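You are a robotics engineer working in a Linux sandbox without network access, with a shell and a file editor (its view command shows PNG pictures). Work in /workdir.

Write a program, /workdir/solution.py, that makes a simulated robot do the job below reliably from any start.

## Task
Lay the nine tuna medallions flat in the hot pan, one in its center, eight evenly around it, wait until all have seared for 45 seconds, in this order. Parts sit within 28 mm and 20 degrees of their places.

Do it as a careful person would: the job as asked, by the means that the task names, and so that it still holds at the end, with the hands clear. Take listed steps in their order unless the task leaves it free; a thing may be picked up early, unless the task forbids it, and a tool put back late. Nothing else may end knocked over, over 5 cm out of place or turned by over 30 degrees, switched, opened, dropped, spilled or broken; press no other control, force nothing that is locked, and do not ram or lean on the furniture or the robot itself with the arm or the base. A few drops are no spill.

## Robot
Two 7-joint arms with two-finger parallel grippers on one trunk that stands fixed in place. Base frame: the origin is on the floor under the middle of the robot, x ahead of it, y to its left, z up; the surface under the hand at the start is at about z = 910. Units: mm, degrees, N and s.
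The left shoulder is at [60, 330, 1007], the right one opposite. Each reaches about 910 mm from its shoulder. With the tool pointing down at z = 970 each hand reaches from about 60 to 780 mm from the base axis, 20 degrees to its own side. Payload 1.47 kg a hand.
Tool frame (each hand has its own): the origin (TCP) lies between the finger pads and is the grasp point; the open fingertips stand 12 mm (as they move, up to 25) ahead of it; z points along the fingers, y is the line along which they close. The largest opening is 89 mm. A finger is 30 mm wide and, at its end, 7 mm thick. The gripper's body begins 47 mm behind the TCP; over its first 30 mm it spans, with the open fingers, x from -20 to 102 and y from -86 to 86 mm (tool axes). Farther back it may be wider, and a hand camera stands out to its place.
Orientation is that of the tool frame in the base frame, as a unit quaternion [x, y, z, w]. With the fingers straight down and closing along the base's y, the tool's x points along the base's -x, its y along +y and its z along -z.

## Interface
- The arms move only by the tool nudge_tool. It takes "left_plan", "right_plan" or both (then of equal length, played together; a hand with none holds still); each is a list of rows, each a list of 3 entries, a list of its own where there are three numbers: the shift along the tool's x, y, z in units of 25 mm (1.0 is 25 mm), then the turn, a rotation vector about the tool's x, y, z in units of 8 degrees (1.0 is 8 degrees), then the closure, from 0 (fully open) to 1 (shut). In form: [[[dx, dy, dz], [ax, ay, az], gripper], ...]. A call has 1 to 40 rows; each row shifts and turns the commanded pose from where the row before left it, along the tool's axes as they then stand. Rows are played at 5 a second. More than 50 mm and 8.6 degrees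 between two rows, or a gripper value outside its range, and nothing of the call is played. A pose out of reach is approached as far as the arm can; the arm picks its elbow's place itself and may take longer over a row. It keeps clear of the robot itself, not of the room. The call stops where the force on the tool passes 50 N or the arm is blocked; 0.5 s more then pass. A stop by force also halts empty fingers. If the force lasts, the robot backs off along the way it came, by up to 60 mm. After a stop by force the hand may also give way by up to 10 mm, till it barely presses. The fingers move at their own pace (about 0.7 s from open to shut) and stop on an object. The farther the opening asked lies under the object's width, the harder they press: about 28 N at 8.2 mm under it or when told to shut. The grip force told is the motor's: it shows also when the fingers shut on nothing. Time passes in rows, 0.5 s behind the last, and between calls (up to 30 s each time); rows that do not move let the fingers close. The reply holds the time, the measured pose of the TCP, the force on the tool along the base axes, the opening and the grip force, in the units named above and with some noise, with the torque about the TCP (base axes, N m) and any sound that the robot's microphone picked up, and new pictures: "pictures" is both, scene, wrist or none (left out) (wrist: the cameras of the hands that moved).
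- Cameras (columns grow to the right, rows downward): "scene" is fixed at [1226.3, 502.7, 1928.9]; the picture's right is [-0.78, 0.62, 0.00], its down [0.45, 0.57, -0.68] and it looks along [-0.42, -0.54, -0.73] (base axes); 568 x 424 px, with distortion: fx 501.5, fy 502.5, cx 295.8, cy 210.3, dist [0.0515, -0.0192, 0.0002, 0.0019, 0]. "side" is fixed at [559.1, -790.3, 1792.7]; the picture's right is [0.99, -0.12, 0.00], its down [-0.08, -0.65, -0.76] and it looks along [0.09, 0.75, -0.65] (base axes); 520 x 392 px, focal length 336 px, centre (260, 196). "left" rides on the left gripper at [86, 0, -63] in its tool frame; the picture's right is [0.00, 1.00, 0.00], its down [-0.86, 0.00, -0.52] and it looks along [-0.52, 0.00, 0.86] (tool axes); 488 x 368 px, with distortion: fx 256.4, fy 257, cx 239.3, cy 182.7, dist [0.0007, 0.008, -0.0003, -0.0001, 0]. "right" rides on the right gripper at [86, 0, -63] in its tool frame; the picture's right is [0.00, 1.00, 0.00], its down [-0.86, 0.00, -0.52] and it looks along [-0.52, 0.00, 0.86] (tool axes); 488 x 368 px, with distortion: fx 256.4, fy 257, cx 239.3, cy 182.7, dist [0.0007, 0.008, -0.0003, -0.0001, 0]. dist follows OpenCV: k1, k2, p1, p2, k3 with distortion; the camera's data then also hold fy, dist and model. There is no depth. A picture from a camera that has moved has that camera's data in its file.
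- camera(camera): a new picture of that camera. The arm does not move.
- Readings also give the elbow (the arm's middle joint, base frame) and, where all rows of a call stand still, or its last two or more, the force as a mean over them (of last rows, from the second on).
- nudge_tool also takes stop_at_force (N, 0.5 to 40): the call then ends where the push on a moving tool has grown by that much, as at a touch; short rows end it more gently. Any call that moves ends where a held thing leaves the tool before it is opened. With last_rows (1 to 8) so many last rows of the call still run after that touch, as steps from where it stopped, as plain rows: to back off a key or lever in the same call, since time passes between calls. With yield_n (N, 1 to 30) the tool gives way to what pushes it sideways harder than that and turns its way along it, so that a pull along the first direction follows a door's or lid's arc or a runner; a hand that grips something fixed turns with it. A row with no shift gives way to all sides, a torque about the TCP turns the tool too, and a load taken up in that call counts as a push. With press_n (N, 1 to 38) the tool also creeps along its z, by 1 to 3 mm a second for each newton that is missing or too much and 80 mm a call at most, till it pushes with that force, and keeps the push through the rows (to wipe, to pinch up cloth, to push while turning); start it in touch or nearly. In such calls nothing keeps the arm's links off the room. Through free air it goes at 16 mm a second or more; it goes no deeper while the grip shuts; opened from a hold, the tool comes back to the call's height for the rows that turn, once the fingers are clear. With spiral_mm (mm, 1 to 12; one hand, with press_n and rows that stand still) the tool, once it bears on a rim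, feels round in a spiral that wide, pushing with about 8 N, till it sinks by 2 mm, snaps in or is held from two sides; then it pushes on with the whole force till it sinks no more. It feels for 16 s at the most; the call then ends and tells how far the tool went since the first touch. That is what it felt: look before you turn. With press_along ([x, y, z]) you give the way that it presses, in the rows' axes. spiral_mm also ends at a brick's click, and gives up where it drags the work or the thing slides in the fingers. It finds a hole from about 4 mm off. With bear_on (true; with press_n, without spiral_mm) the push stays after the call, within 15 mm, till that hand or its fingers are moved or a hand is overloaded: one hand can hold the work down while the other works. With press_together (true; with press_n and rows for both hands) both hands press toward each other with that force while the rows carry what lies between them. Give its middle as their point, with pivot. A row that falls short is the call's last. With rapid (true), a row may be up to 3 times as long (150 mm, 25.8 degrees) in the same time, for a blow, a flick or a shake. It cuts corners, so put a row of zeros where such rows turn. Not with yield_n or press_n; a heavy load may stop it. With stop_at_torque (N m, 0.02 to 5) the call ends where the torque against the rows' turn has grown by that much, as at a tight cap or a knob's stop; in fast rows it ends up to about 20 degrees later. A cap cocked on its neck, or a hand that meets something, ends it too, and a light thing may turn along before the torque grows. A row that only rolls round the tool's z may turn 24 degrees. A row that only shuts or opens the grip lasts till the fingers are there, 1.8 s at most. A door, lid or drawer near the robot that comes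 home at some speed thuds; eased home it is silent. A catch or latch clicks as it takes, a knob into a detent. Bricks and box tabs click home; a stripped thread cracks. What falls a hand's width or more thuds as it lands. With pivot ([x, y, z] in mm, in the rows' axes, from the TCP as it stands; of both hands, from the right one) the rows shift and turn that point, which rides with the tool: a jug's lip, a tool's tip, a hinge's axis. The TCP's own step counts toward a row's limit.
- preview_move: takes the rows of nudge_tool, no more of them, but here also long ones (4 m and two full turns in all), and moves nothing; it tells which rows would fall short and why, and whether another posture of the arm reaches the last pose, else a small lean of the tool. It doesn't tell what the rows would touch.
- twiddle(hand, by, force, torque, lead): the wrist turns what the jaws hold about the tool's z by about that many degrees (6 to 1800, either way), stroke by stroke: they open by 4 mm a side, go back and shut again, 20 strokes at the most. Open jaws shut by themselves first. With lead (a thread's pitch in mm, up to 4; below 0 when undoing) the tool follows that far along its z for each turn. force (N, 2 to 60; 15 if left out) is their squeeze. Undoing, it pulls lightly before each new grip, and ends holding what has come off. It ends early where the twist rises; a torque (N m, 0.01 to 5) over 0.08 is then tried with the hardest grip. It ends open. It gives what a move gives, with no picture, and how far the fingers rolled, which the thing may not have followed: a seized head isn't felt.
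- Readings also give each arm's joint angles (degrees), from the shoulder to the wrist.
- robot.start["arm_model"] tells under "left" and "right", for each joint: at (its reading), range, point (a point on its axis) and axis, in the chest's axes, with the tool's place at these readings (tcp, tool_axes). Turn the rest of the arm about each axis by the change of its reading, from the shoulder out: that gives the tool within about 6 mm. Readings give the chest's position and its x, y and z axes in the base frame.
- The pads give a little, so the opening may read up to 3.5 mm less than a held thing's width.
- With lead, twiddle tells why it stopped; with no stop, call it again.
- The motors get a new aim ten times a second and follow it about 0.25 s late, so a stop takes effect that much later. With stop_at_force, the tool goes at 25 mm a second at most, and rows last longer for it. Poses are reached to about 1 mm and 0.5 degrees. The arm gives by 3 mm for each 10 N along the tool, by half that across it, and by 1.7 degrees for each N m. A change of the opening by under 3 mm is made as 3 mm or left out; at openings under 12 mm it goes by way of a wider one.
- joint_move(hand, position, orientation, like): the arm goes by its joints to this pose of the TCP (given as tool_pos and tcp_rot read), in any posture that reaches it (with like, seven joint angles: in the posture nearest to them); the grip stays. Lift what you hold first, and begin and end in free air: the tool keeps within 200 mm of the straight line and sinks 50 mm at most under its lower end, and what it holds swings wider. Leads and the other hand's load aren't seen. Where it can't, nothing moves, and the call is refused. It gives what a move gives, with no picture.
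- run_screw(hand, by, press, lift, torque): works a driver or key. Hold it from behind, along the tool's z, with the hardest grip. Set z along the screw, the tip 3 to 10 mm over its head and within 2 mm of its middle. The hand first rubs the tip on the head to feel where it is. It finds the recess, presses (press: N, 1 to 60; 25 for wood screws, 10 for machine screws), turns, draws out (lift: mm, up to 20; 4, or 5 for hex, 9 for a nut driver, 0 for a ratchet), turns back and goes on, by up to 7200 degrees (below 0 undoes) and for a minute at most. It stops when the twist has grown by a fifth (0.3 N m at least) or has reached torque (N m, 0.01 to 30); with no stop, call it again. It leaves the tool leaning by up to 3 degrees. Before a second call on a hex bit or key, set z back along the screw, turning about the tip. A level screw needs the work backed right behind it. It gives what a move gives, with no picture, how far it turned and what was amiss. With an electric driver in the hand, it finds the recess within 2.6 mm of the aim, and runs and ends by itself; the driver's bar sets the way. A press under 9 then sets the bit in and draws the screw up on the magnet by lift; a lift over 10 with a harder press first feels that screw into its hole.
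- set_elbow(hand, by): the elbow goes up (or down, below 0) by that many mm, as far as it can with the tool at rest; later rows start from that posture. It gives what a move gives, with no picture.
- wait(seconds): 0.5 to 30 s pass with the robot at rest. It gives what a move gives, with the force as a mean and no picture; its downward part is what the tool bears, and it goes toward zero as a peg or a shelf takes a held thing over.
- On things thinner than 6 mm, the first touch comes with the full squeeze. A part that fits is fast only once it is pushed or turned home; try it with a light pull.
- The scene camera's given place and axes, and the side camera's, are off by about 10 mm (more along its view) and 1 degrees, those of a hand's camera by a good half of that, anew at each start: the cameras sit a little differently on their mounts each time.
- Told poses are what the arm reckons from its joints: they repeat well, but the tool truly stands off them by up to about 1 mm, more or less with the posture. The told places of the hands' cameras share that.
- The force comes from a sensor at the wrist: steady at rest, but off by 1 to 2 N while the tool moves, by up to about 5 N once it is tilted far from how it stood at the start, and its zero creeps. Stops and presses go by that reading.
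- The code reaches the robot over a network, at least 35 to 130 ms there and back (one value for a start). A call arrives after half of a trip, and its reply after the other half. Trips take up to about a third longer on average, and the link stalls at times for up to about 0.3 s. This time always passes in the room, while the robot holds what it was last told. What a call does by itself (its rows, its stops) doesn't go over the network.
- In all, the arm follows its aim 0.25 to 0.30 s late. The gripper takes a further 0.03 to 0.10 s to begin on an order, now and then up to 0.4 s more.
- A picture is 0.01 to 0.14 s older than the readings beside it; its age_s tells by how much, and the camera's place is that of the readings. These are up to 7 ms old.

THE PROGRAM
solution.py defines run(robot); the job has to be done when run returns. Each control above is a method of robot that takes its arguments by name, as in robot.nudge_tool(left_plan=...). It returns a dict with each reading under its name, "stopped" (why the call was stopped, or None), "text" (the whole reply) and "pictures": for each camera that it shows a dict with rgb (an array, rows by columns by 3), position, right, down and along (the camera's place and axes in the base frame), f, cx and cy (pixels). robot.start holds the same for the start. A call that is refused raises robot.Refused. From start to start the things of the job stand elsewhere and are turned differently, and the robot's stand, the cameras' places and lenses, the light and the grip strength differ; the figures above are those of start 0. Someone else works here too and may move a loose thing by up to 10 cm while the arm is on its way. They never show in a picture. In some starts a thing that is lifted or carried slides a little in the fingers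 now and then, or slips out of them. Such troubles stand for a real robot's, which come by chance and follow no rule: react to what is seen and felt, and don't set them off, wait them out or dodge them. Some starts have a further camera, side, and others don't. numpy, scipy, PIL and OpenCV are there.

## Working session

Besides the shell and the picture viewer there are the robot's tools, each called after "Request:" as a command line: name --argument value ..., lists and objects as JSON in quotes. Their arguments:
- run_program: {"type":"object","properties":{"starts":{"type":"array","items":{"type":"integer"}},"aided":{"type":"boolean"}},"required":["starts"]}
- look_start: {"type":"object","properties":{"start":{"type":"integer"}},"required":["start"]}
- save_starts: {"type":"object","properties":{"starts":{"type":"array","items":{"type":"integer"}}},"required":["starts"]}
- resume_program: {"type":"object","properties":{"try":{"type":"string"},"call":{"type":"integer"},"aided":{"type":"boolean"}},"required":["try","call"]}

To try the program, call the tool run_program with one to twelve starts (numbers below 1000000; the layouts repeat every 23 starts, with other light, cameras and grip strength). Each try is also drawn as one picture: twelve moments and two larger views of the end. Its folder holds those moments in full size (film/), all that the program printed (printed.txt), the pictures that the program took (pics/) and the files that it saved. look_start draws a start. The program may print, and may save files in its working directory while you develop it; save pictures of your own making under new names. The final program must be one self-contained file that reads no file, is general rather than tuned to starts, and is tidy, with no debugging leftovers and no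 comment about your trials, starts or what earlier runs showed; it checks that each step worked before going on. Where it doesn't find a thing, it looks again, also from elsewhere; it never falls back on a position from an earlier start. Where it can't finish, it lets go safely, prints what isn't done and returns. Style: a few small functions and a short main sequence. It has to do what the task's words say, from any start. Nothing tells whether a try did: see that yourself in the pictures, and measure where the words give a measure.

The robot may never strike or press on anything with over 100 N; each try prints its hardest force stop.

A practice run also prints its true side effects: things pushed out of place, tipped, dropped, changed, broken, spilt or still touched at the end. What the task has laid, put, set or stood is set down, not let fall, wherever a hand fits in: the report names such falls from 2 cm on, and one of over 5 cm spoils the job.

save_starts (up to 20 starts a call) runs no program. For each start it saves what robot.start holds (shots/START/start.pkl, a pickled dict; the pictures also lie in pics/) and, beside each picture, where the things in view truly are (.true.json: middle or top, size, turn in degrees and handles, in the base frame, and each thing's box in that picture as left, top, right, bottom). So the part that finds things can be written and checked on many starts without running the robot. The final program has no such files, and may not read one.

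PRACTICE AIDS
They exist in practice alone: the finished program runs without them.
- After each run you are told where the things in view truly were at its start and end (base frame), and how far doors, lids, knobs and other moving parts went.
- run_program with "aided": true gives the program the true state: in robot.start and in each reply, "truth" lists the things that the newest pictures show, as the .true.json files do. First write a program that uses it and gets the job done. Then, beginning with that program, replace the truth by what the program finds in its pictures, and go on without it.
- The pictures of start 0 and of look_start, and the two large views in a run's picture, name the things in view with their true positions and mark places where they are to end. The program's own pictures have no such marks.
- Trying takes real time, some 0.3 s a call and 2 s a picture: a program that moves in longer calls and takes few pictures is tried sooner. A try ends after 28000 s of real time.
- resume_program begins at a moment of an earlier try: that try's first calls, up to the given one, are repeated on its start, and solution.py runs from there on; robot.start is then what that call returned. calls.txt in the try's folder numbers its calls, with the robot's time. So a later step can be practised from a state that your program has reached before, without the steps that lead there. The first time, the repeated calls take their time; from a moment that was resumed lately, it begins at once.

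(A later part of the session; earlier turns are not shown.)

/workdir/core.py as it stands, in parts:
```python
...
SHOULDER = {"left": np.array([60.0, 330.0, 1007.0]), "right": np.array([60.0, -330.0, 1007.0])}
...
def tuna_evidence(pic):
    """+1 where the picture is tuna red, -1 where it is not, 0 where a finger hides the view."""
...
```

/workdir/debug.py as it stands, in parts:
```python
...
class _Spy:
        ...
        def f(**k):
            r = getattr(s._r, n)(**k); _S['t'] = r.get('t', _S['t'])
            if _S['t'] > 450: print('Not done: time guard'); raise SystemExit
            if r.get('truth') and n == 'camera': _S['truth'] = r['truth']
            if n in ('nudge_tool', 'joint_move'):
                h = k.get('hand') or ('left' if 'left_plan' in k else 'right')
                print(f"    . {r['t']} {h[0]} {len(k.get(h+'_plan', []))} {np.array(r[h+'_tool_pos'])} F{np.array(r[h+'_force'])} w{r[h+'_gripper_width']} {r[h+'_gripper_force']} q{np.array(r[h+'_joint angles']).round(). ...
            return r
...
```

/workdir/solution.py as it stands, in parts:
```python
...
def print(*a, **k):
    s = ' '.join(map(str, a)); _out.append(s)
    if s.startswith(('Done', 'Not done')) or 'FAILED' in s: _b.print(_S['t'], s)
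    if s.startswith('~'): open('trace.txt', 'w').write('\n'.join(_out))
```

```bash
cd /workdir; for s in 1 2 3 4 6 11 16 17; do echo == $s; grep -B5 'pick FAILED' runs/014_start$s/trace.txt | grep -v -E 'check_pan|survey|transfer' | cut -c1-175; done; grep -h STOP runs/014_*/trace.txt | grep -v 'force on the tool ch' | cut -c1-175
```

```text
== 1
> 156.9 pick left [449.3  88.1 914. ] -101.8 35.0
    . 161.1 l 11 [ 450.2   92.4 1011.5] F[0.  0.1 0.4] w56.5 0.2 q[ 54  -9 -36 124  33  64 -99] 
    . 164.8 l 14 [450.8  89.2 948.6] F[ 0.2 -0.1  0.3] w56.5 0.0 q[  54   -4  -37  129   40   57 -107] 
    . 165.8 l 1 [450.8  89.3 948.6] F[ 0.1 -0.2  0.3] w38.4 0.1 q[  54   -3  -37  128   40   58 -108] 
    . 167.1 l 3 [450.5  89.4 990. ] F[-0.4 -0.1  0.4] w56.5 0.1 q[  54   -7  -36  126   35   61 -101] 
< pick FAILED
== 2
> 242.6 pick right [378.6 -24.5 914. ] 113.8 35.0
    . 246.1 r 12 [ 379.7  -26.7 1009.1] F[ 0.2 -0.4  0.1] w55.6 0.2 q[ 73 -14 -42 128  29  61 -96] 
    . 250.1 r 13 [378.3 -28.3 949.6] F[0.3 0.2 0.1] w55.6 0.0 q[  74   -9  -44  133   36   55 -105] 
    . 251.1 r 1 [378.2 -28.3 949.5] F[0.  0.4 0. ] w39.7 0.1 q[  74   -9  -44  133   36   55 -105] 
    . 252.1 r 2 [378.9 -25.8 989.5] F[ 0.  -0.4 -0.2] w55.6 0.0 q[ 72 -12 -42 129  31  59 -99] 
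< pick FAILED
--
> 276.5 pick right [319.9 -45.8 914. ] 117.6 30.0
    . 280.2 r 13 [ 320.9  -46.5 1008. ] F[ 0.   0.  -0.3] w55.9 0.1 q[ 66 -25 -30 137  20  61 -89] 
    . 284.3 r 13 [318.1 -45.6 949.6] F[-0.6 -0.3  0. ] w55.9 0.1 q[ 68 -21 -33 143  23  53 -95] 
    . 285.3 r 1 [318.2 -45.7 949.8] F[-0.2 -0.4  0.9] w39.7 13.4 q[ 68 -21 -33 143  23  53 -95] 
    . 286.2 r 2 [318.3 -48.2 989.4] F[-0.1 -0.2 -0.2] w40.0 0.1 q[ 66 -25 -31 140  20  58 -90] STOP in row 2 (right hand): the held thing left the tool; the comma
< pick FAILED
--
> 291.1 pick right [317.3 -48.2 914. ] 117.6 30.0
    . 293.6 r 7 [ 317.5  -48.  1008.9] F[-0.6  0.   0.4] w55.9 0.1 q[ 56 -24 -22 137  24  63 -92] 
    . 296.9 r 13 [316.1 -48.7 949.3] F[ 0.1 -0.1  0.2] w55.9 0.0 q[ 57 -20 -23 144  28  54 -98] 
    . 297.9 r 1 [316.3 -48.7 949.9] F[-0.4 -0.4  0.8] w38.3 22.7 q[ 57 -20 -23 144  28  54 -98] 
    . 298.7 r 2 [316.  -47.7 980.8] F[-0.5 -0.1 -0.2] w40.0 0.1 q[ 58 -23 -24 140  25  59 -94] STOP in row 2 (right hand): the held thing left the tool; the comma
< pick FAILED
== 3
> 143.5 pick left [437.9  56.9 914. ] -105.9 45.0
    . 147.4 l 12 [ 439.2   64.2 1010.5] F[-1.9 -1.4  2.8] w56.0 0.1 q[   3   -4   12  123   49   71 -112] 
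    . 151.1 l 14 [441.8  62.4 948.6] F[-1.2 -0.9  3.3] w56.0 0.0 q[   4    1   13  127   52   64 -118] 
    . 152.1 l 1 [441.6  62.3 949.2] F[-1.1 -0.6  4.2] w40.0 0.2 q[   4    1   13  127   52   64 -118] 
    . 154.0 l 2 [440.8  61.7 989. ] F[-1.6 -0.8  2.4] w56.0 0.1 q[   4   -3   12  125   50   68 -114] 
< pick FAILED
== 4
> 59.2 pick left [384.5 125.2 914. ] -102.3 57.5
    . 63.6 l 11 [ 386.4  136.2 1006.3] F[ 2.7 -1.4  0.1] w56.0 0.0 q[-92  72 107 144 -14  53 -68] 
    . 67.0 l 13 [387.  136.6 946.6] F[ 2.4 -1.5  0. ] w56.0 0.1 q[-90  72  98 147 -19  48 -73] 
    . 68.0 l 1 [387.3 136.8 946.8] F[ 2.1 -1.   0.2] w39.2 24.5 q[-90  73  98 146 -19  48 -74] 
    . 68.9 l 3 [385.8 137.2 970.4] F[ 2.4 -1.2  0.2] w43.3 0.0 q[-91  73 102 146 -17  50 -71] STOP in row 2 (left hand): the held thing left the tool; the comman
< pick FAILED
== 6
> 243.8 pick left [454.2  78.9 914. ] -102.5 20.0
    . 247.3 l 12 [ 454.7   78.1 1008.5] F[0.2 0.2 0.2] w56.0 0.0 q[ 57  -6 -31 119  18  63 -85] 
    . 250.8 l 13 [454.5  76.5 948.7] F[-0.2  0.3 -0.3] w56.0 0.0 q[ 56  -2 -31 125  22  55 -90] 
    . 251.8 l 1 [454.3  76.4 949. ] F[0.  0.3 0. ] w38.8 0.0 q[ 56  -2 -31 125  22  55 -90] 
    . 253.0 l 2 [454.5  77.7 989.5] F[-0.1  0.4  0. ] w56.0 0.0 q[ 55  -5 -30 121  20  60 -86] 
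< pick FAILED
== 11
> 71.6 pick left [ 718.1 -221.4  914. ] -30.0 45.0
    . 75.7 l 14 [ 712.1 -217.7 1011. ] F[ 0.7 -0.4  0.8] w56.4 0.1 q[ 46  58 -11  44  -2  35  15] 
    . 79.1 l 14 [ 715.3 -220.   957.6] F[ 0.2 -0.3  0.2] w56.4 0.1 q[ 46  60 -11  48  -1  28  16] STOP in row 14 (left hand): the force on the tool changed by as muc
    . 80.2 l 2 [ 715.5 -219.7  957.3] F[ 0.3 -0.4 -0.3] w56.4 0.0 q[ 46  60 -11  48  -1  28  16] STOP in row 2 (left hand): the force on the tool changed by as much
    . 81.2 l 2 [ 714.8 -218.8  989.3] F[ 0.6 -0.6 -0.4] w56.4 0.0 q[ 46  59 -11  45  -1  32  15] 
< pick FAILED
== 16
> 181.9 slide right 7
> 181.9 pick right [391.2 -54.1 914. ] 109.8 25.0
    . 185.7 r 12 [ 391.7  -52.7 1008.3] F[ 0.  -0.9  0.2] w55.5 0.0 q[ 70 -16 -38 127  17  61 -85] 
< pick FAILED
== 17
> 187.3 pick right [ 456.1 -135.9  914. ] 96.1 25.0
    . 190.7 r 11 [ 456.4 -135.8 1010. ] F[ 0.8  0.2 -0.3] w56.3 0.0 q[ 44 -12 -27 125  22  63 -88] 
    . 194.2 r 14 [ 456.4 -134.8  948.6] F[ 0.5  0.2 -0.3] w56.3 0.2 q[ 44  -8 -27 131  27  54 -95] 
    . 195.2 r 1 [ 456.4 -134.8  948.7] F[ 0.5  0.1 -0.4] w39.2 0.1 q[ 44  -8 -27 131  27  54 -95] 
    . 196.4 r 3 [ 456.2 -134.8  989.2] F[ 0.5 -0.1 -0.7] w56.3 0.1 q[ 47 -11 -30 127  22  59 -90] 
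< pick FAILED
    . 286.2 r 2 [318.3 -48.2 989.4] F[-0.1 -0.2 -0.2] w40.0 0.1 q[ 66 -25 -31 140  20  58 -90] STOP in row 2 (right hand): the held thing left the tool; the comma
    . 298.7 r 2 [316.  -47.7 980.8] F[-0.5 -0.1 -0.2] w40.0 0.1 q[ 58 -23 -24 140  25  59 -94] STOP in row 2 (right hand): the held thing left the tool; the comma
    . 311.2 r 1 [313.2 -50.2 949.9] F[-0.2 -0.2  0.4] w40.8 1.3 q[  50  -20  -16  143   30   56 -100] STOP in row 1 (right hand): the held thing left the tool; the comma
    . 68.9 l 3 [385.8 137.2 970.4] F[ 2.4 -1.2  0.2] w43.3 0.0 q[-91  73 102 146 -17  50 -71] STOP in row 2 (left hand): the held thing left the tool; the comman
```

```bash
cd /workdir && awk '/> 252.1 recount/,/> 3[12][0-9].[0-9] carry/' runs/014_start2/trace.txt | grep -v ' w88' | cut -c1-150 | tail -22; awk '/> 68.9 recount/,/carry/' runs/014_start4/trace.txt | grep -v ' w88'| cut -c1-200; grep -A12 'pick FAILED' runs/014_start11/trace.txt | grep -v ' w88'| cut -c1-200; grep -E '^> .*(transfer|recount|survey|topple)' runs/014_start11/trace.txt | cut -c1-80
cat > pv.py <<'E'
import sys, glob, json
from PIL import Image, ImageDraw
out,nc=sys.argv[1],int(sys.argv[2]); ims=[]
for a in sys.argv[3:]:
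    run,*ts=a.split(':')
    calls=[l.split() for l in open(f'runs/{run}/calls.txt') if l.split()[-1]=='camera']
    fs=sorted(f for f in glob.glob(f'runs/{run}/pics/*.png') if not f.split('/')[-1].startswith('000'))
    for t in ts:
        i=min(range(len(calls)),key=lambda i:abs(float(calls[i][1])-float(t)))
        im=Image.open(fs[i]).convert('RGB').resize((488,368)); ImageDraw.Draw(im).text((4,4),f'{run} {calls[i][1]}',fill='yellow'); ims.append(im)
o=Image.new('RGB',(488*nc,368*((len(ims)+nc-1)//nc)))
for i,im in enumerate(ims): o.paste(im,(i%nc*488,i//nc*368))
o.save(out)
E
python pv.py v/p1.png 3 014_start2:246.2:280.3:293.7 014_start4:63.7:71:74 014_start11:75.8:83:87
```

```text
    . 286.2 r 2 [318.3 -48.2 989.4] F[-0.1 -0.2 -0.2] w40.0 0.1 q[ 66 -25 -31 140  20  58 -90] STOP in row 2 (right hand): the held thing left the too
< pick FAILED
> 286.2 recount [318.3 -48.2 914. ]
> 286.2 survey [318.3 -48.2 914. ]
< survey pan [865.   -6.  935.5] 9: (317,-48 e2)(931,35 e1)(939,-26 e1)(882,74 e1)(905,-72 e1)(861,-4 e1)(844,-81 e2)(821,64 e1)(786,13 e1) 
> 291.1 transfer 1: (317,-48 e2) 6 right
> 291.1 pick right [317.3 -48.2 914. ] 117.6 30.0
    . 293.6 r 7 [ 317.5  -48.  1008.9] F[-0.6  0.   0.4] w55.9 0.1 q[ 56 -24 -22 137  24  63 -92] 
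    . 296.9 r 13 [316.1 -48.7 949.3] F[ 0.1 -0.1  0.2] w55.9 0.0 q[ 57 -20 -23 144  28  54 -98] 
    . 297.9 r 1 [316.3 -48.7 949.9] F[-0.4 -0.4  0.8] w38.3 22.7 q[ 57 -20 -23 144  28  54 -98] 
    . 298.7 r 2 [316.  -47.7 980.8] F[-0.5 -0.1 -0.2] w40.0 0.1 q[ 58 -23 -24 140  25  59 -94] STOP in row 2 (right hand): the held thing left the too
< pick FAILED
> 298.7 recount [316.  -47.7 914. ]
> 298.7 survey [316.  -47.7 914. ]
< survey pan [865.   -6.  935.5] 9: (315,-49 e1)(931,35 e1)(939,-26 e1)(882,74 e1)(905,-72 e1)(861,-4 e1)(844,-81 e2)(821,64 e1)(786,13 e1) 
> 303.6 transfer 1: (315,-49 e1) 6 right
> 303.6 pick right [315.  -48.7 914. ] 117.8 30.0
    . 306.2 r 7 [ 315.8  -48.9 1008.9] F[-0.1  0.1  0.5] w55.9 0.0 q[ 49 -23 -16 137  27  64 -95] 
    . 309.5 r 13 [313.2 -50.  949.5] F[-0.1 -0.3  0.3] w55.9 0.1 q[  50  -20  -16  143   30   56 -100] 
    . 311.2 r 1 [313.2 -50.2 949.9] F[-0.2 -0.2  0.4] w40.8 1.3 q[  50  -20  -16  143   30   56 -100] STOP in row 1 (right hand): the held thing left 
    . 312.2 r 2 [313.6 -49.2 989.6] F[-0.1 -0.3 -0.2] w40.8 1.3 q[ 49 -22 -15 140  28  62 -96] 
> 312.2 carry right 
> 68.9 recount [385.8 137.2 914. ]
> 68.9 survey [385.8 137.2 914. ]
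< survey pan [863.   -3.  935.5] 9: (313,55 e4)(314,129 e2)(383,53 e3)(456,125 e3)(310,-20 e5)(385,127 e2)(454,51 e4)(452,-25 e4)(862,-4 e1) 
> 74.9 transfer 1: (454,51 e4) 2 left
> 74.9 pick left [453.8  51.2 914. ] -105.3 57.5
    . 79.5 l 9 [ 457.1   63.2 1008. ] F[ 2.2 -1.6  0.1] w55.6 0.1 q[-70  52  97 127   6  48 -85] 
    . 83.1 l 14 [458.5  62.  946.4] F[ 2.9 -1.1  0.3] w55.6 0.0 q[-66  55  89 130   4  43 -88] 
    . 84.2 l 1 [458.6  62.  946.4] F[ 2.6 -1.3  0.5] w40.7 2.1 q[-66  55  89 130   4  43 -88] 
    . 85.6 l 3 [458.2  59.9 986.4] F[ 2.6 -1.2 -0.6] w40.7 2.6 q[-68  53  94 128   5  46 -86] 
> 85.6 carry left 
< pick FAILED
> 81.2 recount [ 714.8 -218.8  914. ]
> 81.2 survey [ 714.8 -218.8  914. ]
    . 85.9 l 21 [ 391.6  561.1 1199.1] F[ 0.4 -0.1 -0.3] w56.4 0.0 q[ 25 -26 -44  97 -15  93 -20] 
< survey pan [706.  264.  935.5] 9: (645,-146 e1)(564,-214 e3)(721,-150 e1)(641,-218 e1)(688,-232 e1)(714,-294 e1)(568,-141 e2)(560,-287 e4)(703,264 e1) 
> 93.6 transfer 1: (714,-294 e1) 6 right
> 93.6 pick right [ 713.8 -293.8  914. ] 73.2 30.0
    . 99.0 r 9 [ 713.1 -291.5 1006.1] F[ 0.1 -0.2 -0.4] w55.9 0.0 q[  1  32 -11  73  38  75 -91] 
    . 103.0 r 13 [ 714.3 -295.1  950.8] F[-0.1 -0.3 -0.5] w55.9 0.1 q[  1  34 -10  78  38  68 -96] 
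    . 104.0 r 1 [ 714.2 -295.1  949.9] F[-0.1 -0.2 -0.5] w40.8 4.4 q[  1  34 -10  79  38  68 -95] 
> 29.0 recount [ 638.1 -222.4  914. ]
> 29.0 survey [ 638.1 -222.4  914. ]
> 41.1 transfer 1: (638,-290 e2) 0 left
> 71.6 transfer 1: (718,-221 e0) 1 left
> 81.2 recount [ 714.8 -218.8  914. ]
> 81.2 survey [ 714.8 -218.8  914. ]
> 93.6 transfer 1: (714,-294 e1) 6 right
> 117.4 transfer 1: (688,-232 e1) 1 left
> 163.2 transfer 1: (641,-218 e1) 2 left
> 187.0 transfer 1: (721,-150 e1) 8 left
> 209.8 transfer 1: (564,-214 e3) 3 left
> 233.8 recount [609.2 326.4 914. ]
> 233.8 survey [609.2 326.4 914. ]
> 239.5 survey [ 638.1 -222.4  914. ]
> 251.5 transfer 1: (561,-286 e3) 7 left
> 285.0 recount [608.4 327.9 914. ]
> 285.0 survey [608.4 327.9 914. ]
> 291.0 survey [ 638.1 -222.4  914. ]
> 302.1 transfer 1: (569,-141 e1) 4 left
> 328.0 recount [609.2 329.7 914. ]
> 328.0 survey [609.2 329.7 914. ]
> 334.2 survey [ 638.1 -222.4  914. ]
> 346.4 transfer 1: (645,-145 e1) 5 left
> 377.0 recount [609.4 328.1 914. ]
> 377.0 survey [609.4 328.1 914. ]
> 383.5 survey [705.  263.  935.5]
```

View /workdir/v/p1.png

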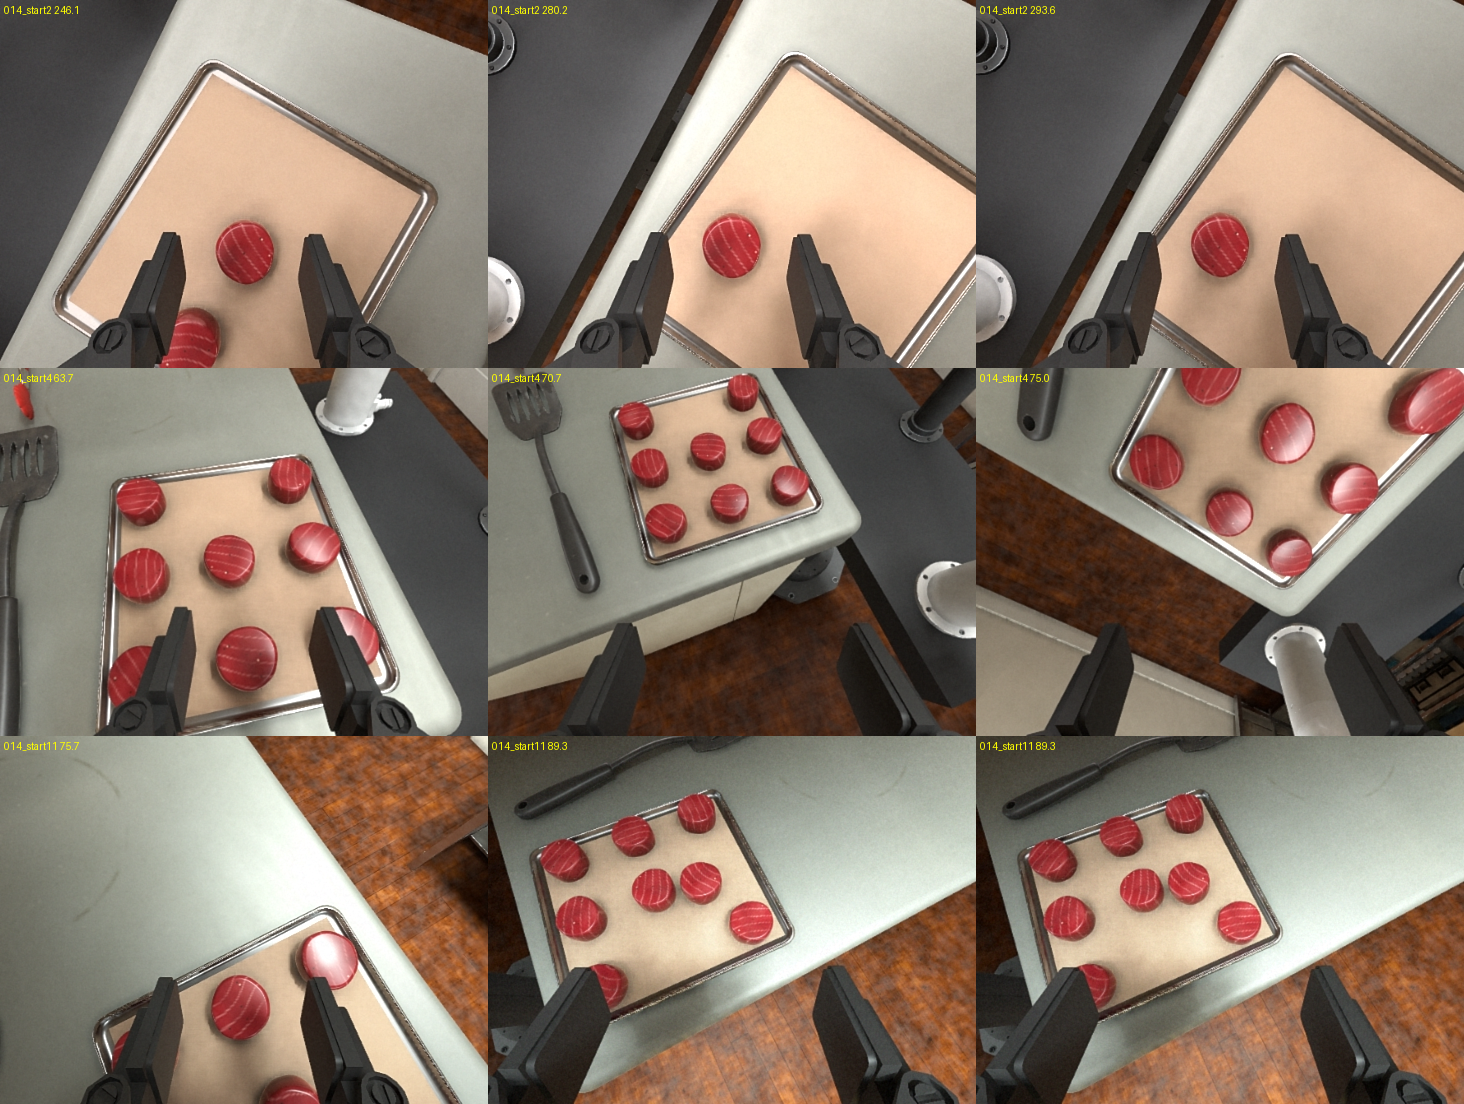

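```bash
cd /workdir && cat > gr.py <<'E'
import re,glob,sys,numpy as np
for f in sorted(sum([glob.glob(f'runs/{g}/trace.txt') for g in sys.argv[1:]],[])):
    L=open(f).read().split('\n'); sq={'l':39.,'r':39.}; out=[]
    for i,l in enumerate(L):
        if ' pick ' in l and l[0]=='>':
            seq=[]
            for m in L[i+1:]:
                if m[0]!=' ': break
                g=re.match(r'\s+\. ([\d.]+) (\w) (\d+) .* w([\d.]+) ([\d.]+) q',m); seq.append((float(g[1]),g[2],int(g[3]),float(g[4]),float(g[5])))
            k=[j for j,x in enumerate(seq) if x[3]<45]
            if k:
                a,b=seq[k[0]],seq[-1]; h=a[1]
                out.append(f"{h}{sq[h]:.1f}:{seq[k[0]-1][3]}>{a[3]}/{a[4]}/{b[4]}")
                if a[4]>0.9: sq[h]=np.clip(sq[h]+(a[4]-4.8)/2.5,38.2,40)
    print(f[9:-10],*out)
E
python gr.py '013*' '014*'
```

```text
start0 r39.0:56.0>41.2/4.6/4.3 r38.9:55.6>40.3/4.5/4.3 l39.0:56.0>40.9/4.5/4.3 l38.9:56.0>41.2/5.0/4.4 l39.0:56.0>40.3/3.8/3.9 l38.6:56.0>40.9/4.4/3.4 r38.8:55.6>40.9/4.7/4.6 r38.8:56.0>41.2/4.7/4.9 r38.7:56.0>40.9/4.3/3.4
start13 r39.0:56.0>40.8/3.7/3.7 r38.6:55.6>40.8/4.7/4.3 r38.5:56.0>40.4/3.8/3.9 r38.2:55.6>40.4/4.1/3.9 r38.2:56.0>40.0/4.4/4.7 r38.2:56.4>40.4/4.4/4.6 r38.2:55.6>40.4/6.3/6.2 r38.8:56.0>40.8/3.9/3.4 r38.4:55.6>40.4/4.5/4.6
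start8 l39.0:56.0>40.0/2.8/2.9 l38.2:55.6>40.4/6.3/5.7 l38.8:56.0>40.4/3.8/3.6 l38.4:56.4>40.4/5.0/4.8 l38.5:56.0>40.4/5.7/7.8 l38.8:56.0>40.4/3.5/3.6 l38.3:55.6>40.4/4.0/3.8 l38.2:56.4>40.4/4.8/5.2 r39.0:56.0>40.8/4.2/4.6
start1 l39.0:56.1>40.7/4.7/3.9 l39.0:56.5>40.3/5.9/6.0 l39.4:55.6>40.7/5.2/6.0 l39.6:56.1>40.7/4.9/5.0 l39.6:56.5>40.3/2.4/2.2 l38.6:56.5>38.4/0.1/0.1 l38.6:56.1>40.3/6.8/6.3 l39.4:55.6>39.9/4.7/4.6 l39.4:56.5>41.2/3.4/3.6 l38.8:55.6>40.7/4.9/5.1
start11 l39.0:55.9>40.8/3.5/3.6 r39.0:55.9>40.8/4.4/4.5 l38.5:56.4>40.3/5.3/4.5 l38.7:55.9>40.3/3.2/3.2 l38.2:55.9>40.8/5.7/5.8 l38.6:55.9>40.8/3.9/4.0 l38.2:56.4>40.8/5.0/5.4 l38.3:55.7>40.8/4.8/4.8 l38.3:55.9>40.1/4.8/4.7
start16 r39.0:55.9>40.3/10.6/6.1 r40.0:55.5>41.0/3.1/3.6 r39.3:55.5>40.7/5.8/5.3 r39.7:56.2>40.7/3.2/3.1 r39.1:56.2>40.3/5.3/5.4 r39.3:56.2>40.3/3.1/4.6 r38.6:55.5>40.3/7.7/7.3 r39.8:55.5>41.0/3.2/3.1 r39.1:55.5>40.3/5.6/4.9
start17 r39.0:56.0>40.3/3.5/3.6 r38.5:56.0>40.3/5.4/5.6 r38.7:55.7>40.3/3.3/3.6 r38.2:56.0>40.0/5.0/4.9 r38.3:55.7>40.3/5.7/6.4 r38.6:56.0>40.3/6.2/6.6 r39.2:56.3>39.2/0.1/0.1 r39.2:56.0>40.3/3.7/3.2 r38.8:56.3>40.3/6.5/6.4 r39.4:56.0>40.8/4.2/4.0
start2 r39.0:55.9>40.0/4.8/5.0 r39.0:56.4>40.5/6.0/5.8 l39.0:55.9>40.0/5.5/4.8 l39.3:55.6>40.8/5.5/4.6 l39.6:55.9>40.8/4.4/4.3 l39.4:55.6>40.5/5.2/4.3 r39.5:55.6>40.8/5.0/4.5 r39.6:55.6>39.7/0.1/0.0 r39.6:55.6>40.5/5.1/4.7 r39.7:55.9>39.7/13.4/0.1 r40.0:55.9>38.3/22.7/0.1 r40.0:55.9>40.8/1.3/1.3
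start3 l39.0:56.0>40.0/5.0/5.0 l39.1:56.0>40.8/6.1/6.5 l39.6:55.7>40.8/5.4/5.1 l39.8:56.3>41.3/4.0/4.4 l39.5:56.0>40.0/0.2/0.1 l39.5:56.0>40.3/4.6/4.8 l39.4:55.7>40.8/5.1/4.9 l39.6:56.3>41.3/4.0/3.4 l39.2:55.7>40.3/4.4/3.7 l39.1:56.3>40.3/5.2/4.8
start4 l39.0:56.0>40.0/9.8/5.8 l40.0:56.0>39.2/24.5/0.0 l40.0:55.6>40.7/2.1/2.6 r39.0:56.0>40.5/10.2/5.2 r40.0:55.6>40.7/2.8/2.8 r39.2:55.6>40.7/4.3/4.5 r39.0:55.6>40.5/4.2/4.0 l38.9:55.6>40.7/5.2/5.4 l39.1:56.4>40.0/5.3/4.2 l39.3:55.6>40.5/4.3/3.5
start5 r39.0:56.0>40.4/2.9/3.1 r38.2:56.0>40.0/5.3/4.9 l39.0:56.0>40.8/3.9/3.9 l38.6:56.0>40.4/4.7/5.0 l38.6:55.6>40.8/4.7/4.3 l38.6:56.4>40.4/5.1/5.3 r38.4:56.0>40.8/6.2/6.3 r39.0:56.0>40.8/3.7/4.9 r38.6:56.0>40.4/6.2/6.2
start6 l39.0:56.0>40.8/4.6/4.4 l38.9:56.0>40.8/3.9/4.1 l38.6:55.5>40.0/4.0/3.9 l38.2:55.5>40.8/4.0/3.9 l38.2:55.5>40.5/5.7/5.6 l38.6:56.0>40.0/4.4/4.8 l38.4:55.5>40.5/4.0/3.4 l38.2:55.5>40.5/5.7/5.9 l38.6:56.0>38.8/0.0/0.0 l38.6:56.0>40.0/4.6/4.5
start7 r39.0:56.0>40.9/4.7/4.4 r39.0:56.0>40.5/3.6/3.8 l39.0:56.0>40.9/4.7/4.8 l39.0:56.0>40.5/3.4/3.3 l38.4:56.0>40.5/5.7/6.0 l38.8:56.0>40.5/3.4/3.4 r38.5:56.4>40.5/4.8/4.7 r38.5:55.7>41.2/5.7/5.3 r38.8:55.7>40.5/3.7/3.9
```

```bash
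cd /workdir && grep -E ' (284.3|285.3) s' runs/014_start2/calls.txt; grep -E ' (67.0|68.0) s' runs/014_start4/calls.txt; cat > exp.py <<'E'

def run(robot):
    side = min(SHOULDER, key=lambda s: robot.start[s + "_tool_pos"][2])
    def rows(ws): return robot.nudge_tool(**{side + "_plan": [[[0, 0, 0], [0, 0, 0], 1 - w / 89] for w in ws]})
    def f(r): return f"{r[side + '_gripper_width']}/{r[side + '_gripper_force']}" + ('!' if r['stopped'] else '')
    for name, way in (("direct", lambda c: [[c]]), ("steps", lambda c: [[c + 9.6, c + 6.4, c + 3.2, c]]), ("two calls", lambda c: [[c + 4.5], [c]])):
        for c in (39.9, 39.0):
            out = []
            for _ in range(7):
                t0 = rows([56])['t']
                for ws in way(c): r = rows(ws)
                out.append(f"{r['t'] - t0:.1f}s " + f(r) + ' ' + f(robot.wait(seconds=0.5)))
            print(name, c, ' | '.join(out))
    rows([56])
E
cat core.py exp.py > solution.py
```

```text
155 284.3 s nudge_tool
156 285.3 s nudge_tool
37 67.0 s nudge_tool
38 68.0 s nudge_tool
```

Request:
resume_program --try "014_start4" --call 37

```text
start 4: the program ran to its end; ended at 231 s after 141 calls; force stops 0; side effects: none; picture: runs/015_start4/film.png
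truly, at the start (base frame, mm): tuna medallion middle [454.0, -28.0, 925.0], turned 89.0 degrees; tuna medallion middle [456.0, 48.0, 925.0], turned 129.0 degrees; tuna medallion middle [458.0, 124.0, 925.0], turned 169.0 degrees; tuna medallion middle [382.0, -26.0, 925.0], turned -151.0 degrees; tuna medallion middle [384.0, 50.0, 925.0], turned -111.0 degrees; tuna medallion middle [386.0, 125.0, 925.0], turned -71.0 degrees; tuna medallion middle [310.0, -25.0, 925.0], turned -31.0 degrees; tuna medallion middle [312.0, 51.0, 925.0], turned 9.0 degrees; tuna medallion middle [314.0, 127.0, 925.0], turned 49.0 degrees; saute pan middle [942.0, 56.0, 993.0], turned 38.0 degrees; medallion tray middle [384.0, 50.0, 915.0], turned 89.0 degrees
truly, at the end (base frame, mm): tuna medallion middle [454.0, -28.0, 925.0], turned 88.0 degrees; tuna medallion middle [456.0, 48.0, 925.0], turned 128.0 degrees; tuna medallion middle [458.0, 124.0, 925.0], turned 168.0 degrees; tuna medallion middle [862.0, -3.0, 947.0], turned -56.0 degrees; tuna medallion middle [384.0, 49.0, 925.0], turned -112.0 degrees; tuna medallion middle [384.0, 122.0, 925.0], turned -65.0 degrees; tuna medallion middle [310.0, -25.0, 925.0], turned -32.0 degrees; tuna medallion middle [312.0, 51.0, 925.0], turned 8.0 degrees; tuna medallion middle [314.0, 127.0, 925.0], turned 48.0 degrees; saute pan middle [942.0, 56.0, 993.0], turned 38.0 degrees; medallion tray middle [384.0, 49.0, 915.0], turned 88.0 degrees; turner middle [570.0, 0.0, 920.0], turned -84.0 degrees; timer dial middle [580.0, -574.0, 941.0], turned to 0.0 degrees (shut 0.0, open 240.0); kitchen timer middle [580.0, -600.0, 921.0], turned 90.0 degrees; timer start button middle [596.0, -629.0, 934.0], slid to -0.0 (shut 0.0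, open 2.0); tongs middle [610.0, -315.0, 925.0], turned 94.0 degrees
truly, parts that move: timer dial turns from 0 (shut) to 240 (open) degrees: 0 at the start, 0 to 0 on the way, 0 at the end; timer start button slides from 0 (shut) to 2 (open) mm: -0 at the start, -0 to -0 on the way, -0 at the end; pilot igniter button slides from 0 (shut) to 5 (open) mm: -0 at the start, -0 to -0 on the way, -0 at the end; oven temperature dial turns from 0 (shut) to 260 (open) degrees: 0 at the start, 0 to 0 on the way, 0 at the end
direct 39.9 1.9s 38.4/20.4 40.7/1.7 | 1.1s 40.7/2.6 40.7/2.8 | 1.1s 40.7/2.5 40.7/2.9 | 1.1s 40.7/3.0 40.7/2.2 | 1.0s 40.7/2.8 40.7/2.2 | 1.0s 40.7/2.4 40.7/2.5 | 1.0s 40.7/2.6 40.7/2.7
direct 39.0 1.2s 40.5/4.7 40.5/4.6 | 1.0s 40.5/3.8 40.5/3.6 | 1.1s 40.5/5.0 40.5/5.3 | 1.0s 40.5/4.0 40.5/3.3 | 1.9s 47.6/0.0 40.5/4.1 | 1.3s 40.0/5.0 40.0/5.0 | 1.1s 40.5/3.3 40.5/3.4
steps 39.9 1.7s 39.6/16.8 40.5/2.7 | 1.7s 39.6/14.8 40.7/4.3 | 1.7s 40.5/3.0 40.5/2.3 | 1.6s 38.8/23.7 40.5/4.3 | 1.6s 39.2/22.7 40.5/4.3 | 1.6s 39.2/23.6 40.7/1.7 | 1.6s 40.5/2.6 40.5/3.4
steps 39.0 1.6s 40.0/5.1 40.0/4.7 | 1.6s 40.0/4.9 40.0/5.2 | 1.6s 40.0/4.2 40.0/4.2 | 1.6s 40.0/4.5 40.0/5.1 | 1.6s 40.5/3.3 40.5/4.1 | 1.6s 40.0/5.0 40.0/5.0 | 1.6s 40.0/4.2 40.0/3.6
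two calls 39.9 2.8s 40.7/1.2! 40.7/2.0 | 2.1s 40.7/1.6 40.7/2.1 | 2.1s 40.5/2.0 40.5/2.4 | 2.8s 42.0/0.0! 40.5/2.7 | 1.9s 39.2/23.3 40.7/1.7 | 2.1s 40.7/2.4 40.7/2.2 | 2.8s 41.6/0.1! 40.5/3.8
two calls 39.0 2.1s 40.0/5.0 40.0/4.8 | 2.1s 40.5/3.3 40.5/3.6 | 2.1s 40.5/3.1 40.5/3.4 | 2.1s 40.0/4.2 40.0/4.3 | 2.1s 40.5/3.7 40.5/3.8 | 2.1s 40.5/3.0 40.5/3.6 | 2.1s 40.0/4.7 40.0/4.4
```

```bash
cd /workdir && cat > exp.py <<'E'

def run(robot):
    side = min(SHOULDER, key=lambda s: robot.start[s + "_tool_pos"][2])
    def rows(ws): return robot.nudge_tool(**{side + "_plan": [[[0, 0, 0], [0, 0, 0], 1 - w / 89] for w in ws]})
    def f(r): return f"{r[side + '_gripper_width']}/{r[side + '_gripper_force']}" + ('!' if r['stopped'] else '')
    for c in (39.5, 39.25, 38.7, 38.3, 37.5, 36, 0):
        out = []
        for _ in range(6 if c > 38 else 2):
            rows([56])
            r = rows([c])
            out.append(f(r) + ' ' + f(robot.wait(seconds=0.5 if c else 4)))
        print(c, ' | '.join(out))
    rows([56])
E
cat core.py exp.py > solution.py
```

```text
(no output)
```

Request:
resume_program --try "014_start4" --call 37

```text
start 4: the program ran to its end; ended at 178 s after 91 calls; force stops 0; side effects: medallion broken; picture: runs/016_start4/film.png
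truly, at the start (base frame, mm): tuna medallion middle [454.0, -28.0, 925.0], turned 89.0 degrees; tuna medallion middle [456.0, 48.0, 925.0], turned 129.0 degrees; tuna medallion middle [458.0, 124.0, 925.0], turned 169.0 degrees; tuna medallion middle [382.0, -26.0, 925.0], turned -151.0 degrees; tuna medallion middle [384.0, 50.0, 925.0], turned -111.0 degrees; tuna medallion middle [386.0, 125.0, 925.0], turned -71.0 degrees; tuna medallion middle [310.0, -25.0, 925.0], turned -31.0 degrees; tuna medallion middle [312.0, 51.0, 925.0], turned 9.0 degrees; tuna medallion middle [314.0, 127.0, 925.0], turned 49.0 degrees; saute pan middle [942.0, 56.0, 993.0], turned 38.0 degrees; medallion tray middle [384.0, 50.0, 915.0], turned 89.0 degrees
truly, at the end (base frame, mm): tuna medallion middle [454.0, -28.0, 925.0], turned 89.0 degrees; tuna medallion middle [456.0, 48.0, 925.0], turned 129.0 degrees; tuna medallion middle [458.0, 124.0, 925.0], turned 169.0 degrees; tuna medallion middle [862.0, -3.0, 947.0], turned -56.0 degrees; tuna medallion middle [384.0, 49.0, 925.0], turned -111.0 degrees; tuna medallion middle [384.0, 121.0, 925.0], turned -69.0 degrees; tuna medallion middle [310.0, -25.0, 925.0], turned -31.0 degrees; tuna medallion middle [312.0, 51.0, 925.0], turned 9.0 degrees; tuna medallion middle [314.0, 127.0, 925.0], turned 49.0 degrees; saute pan middle [942.0, 56.0, 993.0], turned 38.0 degrees; medallion tray middle [384.0, 49.0, 915.0], turned 89.0 degrees; turner middle [570.0, 0.0, 920.0], turned -84.0 degrees; timer dial middle [580.0, -574.0, 941.0], turned to 0.0 degrees (shut 0.0, open 240.0); kitchen timer middle [580.0, -600.0, 921.0], turned 90.0 degrees; timer start button middle [596.0, -629.0, 934.0], slid to -0.0 (shut 0.0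, open 2.0); tongs middle [610.0, -315.0, 925.0], turned 94.0 degrees
truly, parts that move: timer dial turns from 0 (shut) to 240 (open) degrees: 0 at the start, 0 to 0 on the way, 0 at the end; timer start button slides from 0 (shut) to 2 (open) mm: -0 at the start, -0 to -0 on the way, -0 at the end
39.5 40.7/4.6 40.7/4.8 | 40.7/3.3 40.7/3.5 | 40.7/4.7 40.7/4.9 | 40.7/4.0 40.7/4.1 | 40.7/4.9 40.7/4.7 | 40.7/2.8 40.7/4.1
39.25 40.7/4.8 40.7/4.8 | 47.2/0.2 40.5/2.7 | 40.0/10.1 40.5/4.8 | 40.0/3.3 40.5/3.9 | 40.5/3.1 40.5/3.3 | 40.5/3.2 40.5/3.1
38.7 40.0/4.2 40.0/4.0 | 40.0/4.7 40.0/4.9 | 40.0/4.1 40.0/4.0 | 40.0/4.9 40.0/5.4 | 40.0/3.9 40.0/3.5 | 40.0/5.2 40.0/5.3
38.3 39.6/7.8 39.6/5.9 | 39.6/6.7 39.6/6.9 | 39.6/5.3 39.6/6.1 | 39.6/6.4 39.6/6.2 | 39.6/6.6 39.6/6.9 | 39.6/10.0 39.6/5.7
37.5 39.6/8.1 39.6/8.1 | 39.2/9.1 39.2/8.5
36 38.8/14.6 38.8/12.0 | 39.2/10.7 39.2/11.1
0 36.8/24.6 36.8/23.7 | 36.0/25.7 36.0/26.0
```

```bash
cd /workdir && grep -B2 -E '^> (233.8|377.0) recount' runs/014_start11/trace.txt | cut -c1-220; grep '< calibrate' runs/014_start{11,4,6}/trace.txt | cut -c1-260; sed -n '/> 117.4 transfer/,/> 163.2/p;/> 251.5 transfer/,/> 285.0/p' runs/014_start11/trace.txt | grep '^ ' | cut -c1-130;  python pv.py v/p1.png 3 014_start11:233.8:377:19:22:25
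```

```text
    . 233.8 l 10 [ 609.2  326.4 1059.6] F[ 0.5 -0.3 -0.1] w88.3 0.0 q[-44  -9  35 124  56  41 -78] 
< check_pan pan [706.  263.  935.5] 8: (645,-146 e1)(568,-141 e2)(560,-287 e4)(782,252 e1)(766,310 e1)(716,338 e3)(703,264 e1)(649,217 e3) 
> 233.8 recount [609.2 326.4 914. ]
--
    . 377.0 l 4 [ 609.4  328.1 1060.3] F[ 0.  -1.1  0.6] w88.8 0.1 q[-67 -14  55 123  62  46 -81] 
< check_pan pan [706.  264.  935.5] 8: (781,253 e1)(766,310 e1)(715,338 e2)(703,264 e1)(658,323 e2)(649,217 e3)(628,274 e2)(693,189 e1) 
> 377.0 recount [609.4 328.1 914. ]
runs/014_start11/trace.txt:< calibrate pan [708.  273.  935.5] 9: (569,-141 e2)(645,-145 e1)(565,-213 e2)(561,-286 e3)(641,-217 e1)(718,-221 e0)(715,-294 e2)(638,-290 e2)(722,-148 e1) [ 6.9  3.6 -1.5 -0.5  0.4  0.3]
runs/014_start11/trace.txt:< calibrate pan [708.  273.  935.5] 7: (722,-150 e1)(718,-221 e0)(643,-217 e1)(572,-142 e3)(647,-146 e2)(569,-213 e3)(715,-293 e1) [-2.2 -7.9  2.8 -0.   0.6  0.1]
runs/014_start4/trace.txt:< calibrate pan [855.    3.  935.5] 9: (312,126 e3)(308,-27 e2)(310,50 e3)(384,124 e2)(382,-29 e3)(454,-30 e2)(456,47 e1)(384,48 e2)(458,124 e1) [ 3.   6.5 -3.1  0.3 -0.  -0.6]
runs/014_start4/trace.txt:< calibrate pan [855.    3.  935.5] 9: (310,-22 e3)(314,128 e1)(312,53 e2)(452,-26 e3)(380,-24 e3)(456,124 e3)(454,49 e3)(384,125 e2)(382,51 e2) [-4.  -8.1 -0.2 -0.  -0.2  0.1]
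runs/014_start6/trace.txt:< calibrate pan [858.   99.  935.5] 9: (313,6 e2)(315,157 e1)(314,81 e2)(387,156 e1)(386,5 e3)(457,4 e2)(458,80 e2)(386,80 e2)(458,156 e1) [-4.8  3.7 -0.9  0.4 -0.6 -0.5]
runs/014_start6/trace.txt:< calibrate pan [858.   99.  935.5] 9: (311,7 e2)(312,81 e0)(454,79 e2)(455,154 e3)(382,5 e1)(383,80 e1)(313,156 e1)(384,155 e2)(453,4 e2) [ 7.2 -7.4 10.3 -0.3  0.1 -0. ]
    . 122.5 r 19 [ 387.9 -560.7 1194.4] F[ 0.2  0.5 -0.4] w88.8 0.0 q[ 33 -32 -47  98 -20  94 -15] 
    . 128.1 l 21 [ 687.  -227.  1007.5] F[ 0.2 -0.1 -0.5] w56.4 0.2 q[46 57 -8 42 -2 43 14] 
    . 131.3 l 13 [ 687.  -229.7  947.9] F[ 0.3 -0.2 -0.7] w56.4 0.2 q[47 58 -8 50 -3 33 15] 
    . 133.1 l 1 [ 687.3 -229.7  948. ] F[-0.8 -0.9  0.9] w40.3 5.3 q[47 58 -8 50 -3 33 15] 
    . 134.3 l 3 [ 688.4 -228.2  987.9] F[ 0.4 -0.5 -1.2] w40.3 4.5 q[46 57 -8 44 -3 40 14] 
    . 138.2 l 13 [ 775.5  253.2 1050.9] F[ 0.1 -0.5 -0.5] w40.3 4.3 q[ 15  22 -10  92   8  27  -5] 
    . 140.1 l 6 [ 579.7  344.9 1132.6] F[ 0.3 -0.5 -1.5] w40.3 4.7 q[  5 -16 -14 121  38  46 -65] 
    . 142.8 l 6 [ 775.3  258.1 1052.2] F[ 0.4 -0.3 -0.3] w40.3 4.4 q[ 15  22 -11  92   9  26  -6] 
    . 147.0 l 18 [774.5 254.8 969.9] F[ 0.3 -0.2  1.3] w40.3 4.3 q[14 27 -9 99 11 15 -8] 
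    . 148.0 l 1 [774.  254.9 968.5] F[-0.1 -0.3 -0.3] w48.0 0.0 q[14 27 -9 99 11 15 -8] 
    . 149.4 l 4 [ 774.6  254.9 1050.8] F[ 0.3 -0.5 -0.2] w48.0 0.1 q[ 15  22 -11  92   8  27  -5] 
    . 151.7 l 5 [ 609.8  328.1 1058.5] F[ 0.2 -0.6 -0.1] w88.8 0.0 q[ -4  -7  -3 124  50  37 -74] 
    . 154.3 l 5 [ 735.2  250.2 1051.2] F[-0.1 -0.4 -0.2] w13.7 0.0 q[  9  16  -1  97 -12  33  20] 
    . 158.2 l 17 [735.6 250.7 976.2] F[ 0.1 -0.2  0.5] w13.7 0.1 q[ 12  20  -5 103 -13  23  22] 
    . 159.6 l 4 [747.7 249.9 976.7] F[-0.6 -0.6  1.4] w13.7 0.0 q[ 12  23  -5 100 -12  24  21] 
    . 160.8 l 3 [ 747.5  250.8 1048.5] F[ 0.1  0.  -0.2] w13.7 0.1 q[ 11  19  -4  94 -10  34  18] 
    . 163.2 l 5 [ 610.4  325.5 1061. ] F[ 0.3 -0.4 -0.1] w88.8 0.0 q[ -7  -8   1 124  50  37 -74] 
    . 256.1 r 11 [ 386.7 -557.8 1195. ] F[-0.5  0.  -0.5] w88.8 0.0 q[ 100   22 -150   99   19   93  -49] 
    . 260.5 r 0 [ 387.8 -559.9 1197. ] F[-0.2 -0.2 -0.6] w88.8 0.0 q[-37 -17  -2  99   6  91 -38] 
    . 266.3 l 22 [ 561.7 -286.7 1008.5] F[ 0.6 -0.3  0.1] w56.4 0.1 q[-108  -61  125   41   41   62   11] 
    . 269.5 l 13 [ 565.2 -286.5  949.5] F[ 0.2 -0.4  0.2] w56.4 0.2 q[-104  -63  126   51   43   54    8] 
    . 270.6 l 1 [ 565.3 -286.3  949.3] F[ 0.1 -0.1  0.1] w40.8 5.0 q[-104  -63  126   51   43   54    8] 
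    . 272.5 l 3 [ 564.5 -286.7  989.8] F[ 0.2 -0.4  0.1] w40.8 5.4 q[-106  -62  124   44   42   60   10] 
    . 276.3 l 12 [ 698.3  189.2 1050.3] F[ 0.4 -0.1 -0.3] w40.8 4.3 q[-116  -26  115   96   45   49  -27] 
    . 280.5 l 17 [695.9 191.  973.1] F[-0.6 -0.6  2.1] w40.8 4.8 q[-118  -30  120  103   54   40  -35] 
    . 282.4 l 1 [695.7 192.  972.2] F[ 0.2 -0.1  0.1] w48.0 0.2 q[-118  -30  120  103   54   40  -35] 
    . 283.5 l 3 [ 696.4  192.  1051.2] F[ 0.2 -0.2  0.4] w48.0 0.0 q[-115  -26  114   96   45   49  -27] 
    . 285.0 l 4 [ 608.4  327.9 1059.8] F[ 0.2 -0.2  0. ] w88.3 0.0 q[-113   24  113  128   10   26  -47] 
```

View /workdir/v/p1.png

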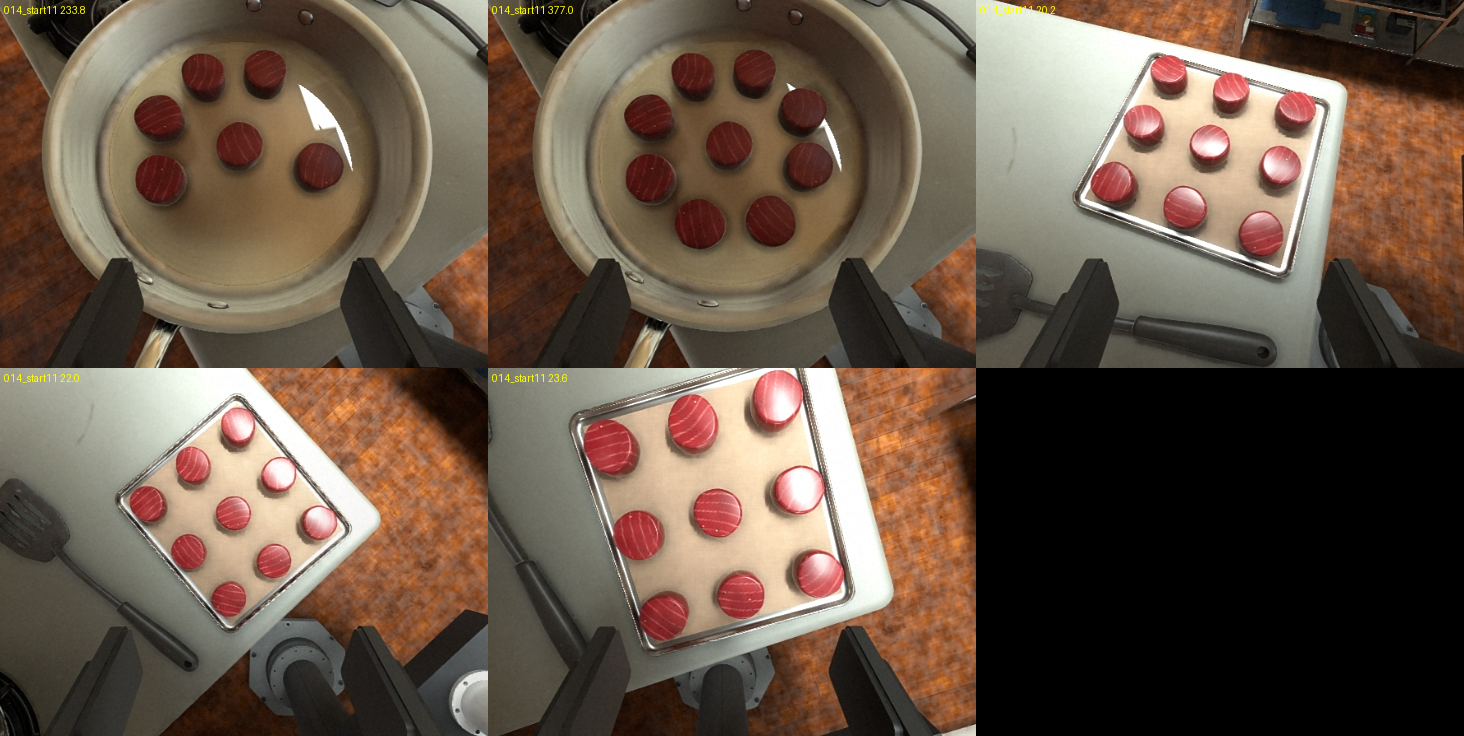

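```bash
cd /workdir && cat > t8.py <<'E'
import pickle, sys, glob, json, re, numpy as np, cv2
from core import *
from PIL import Image
ims=[]
for run,t in [a.split(':') for a in sys.argv[1:]]:
    calls=[l.split() for l in open(f'runs/{run}/calls.txt') if l.split()[-1]=='camera']
    fs=sorted(f for f in glob.glob(f'runs/{run}/pics/*.png') if not f.split('/')[-1].startswith('000'))
    i=min(range(len(calls)),key=lambda i:abs(float(calls[i][1])-float(t)))
    p=dict(rgb=np.array(Image.open(fs[i]).convert('RGB')))
    r, g, b = np.log(cv2.GaussianBlur(np.float32(p["rgb"]), (0, 0), 0.8) + 14).transpose(2, 0, 1)
    R=np.minimum(r - g - 1.15 * (g - b), r - g)
    ims.append(np.hstack([p['rgb'][...,::-1],cv2.applyColorMap(np.uint8(np.clip(R+.2,0,1.2)/1.2*255),cv2.COLORMAP_TURBO),cv2.cvtColor(np.uint8(tuna_evidence(p)*110+120),cv2.COLOR_GRAY2BGR)]))
cv2.imwrite('v/s2.png',np.vstack(ims))
E
python t8.py 014_start11:377 014_start11:22; ls runs/014_start11/pics | head -12
```

```text
000_left.json
000_left.png
000_right.json
000_right.png
000_scene.json
000_scene.png
000_side.json
000_side.png
005_right.json
005_right.png
007_right.json
007_right.png
```

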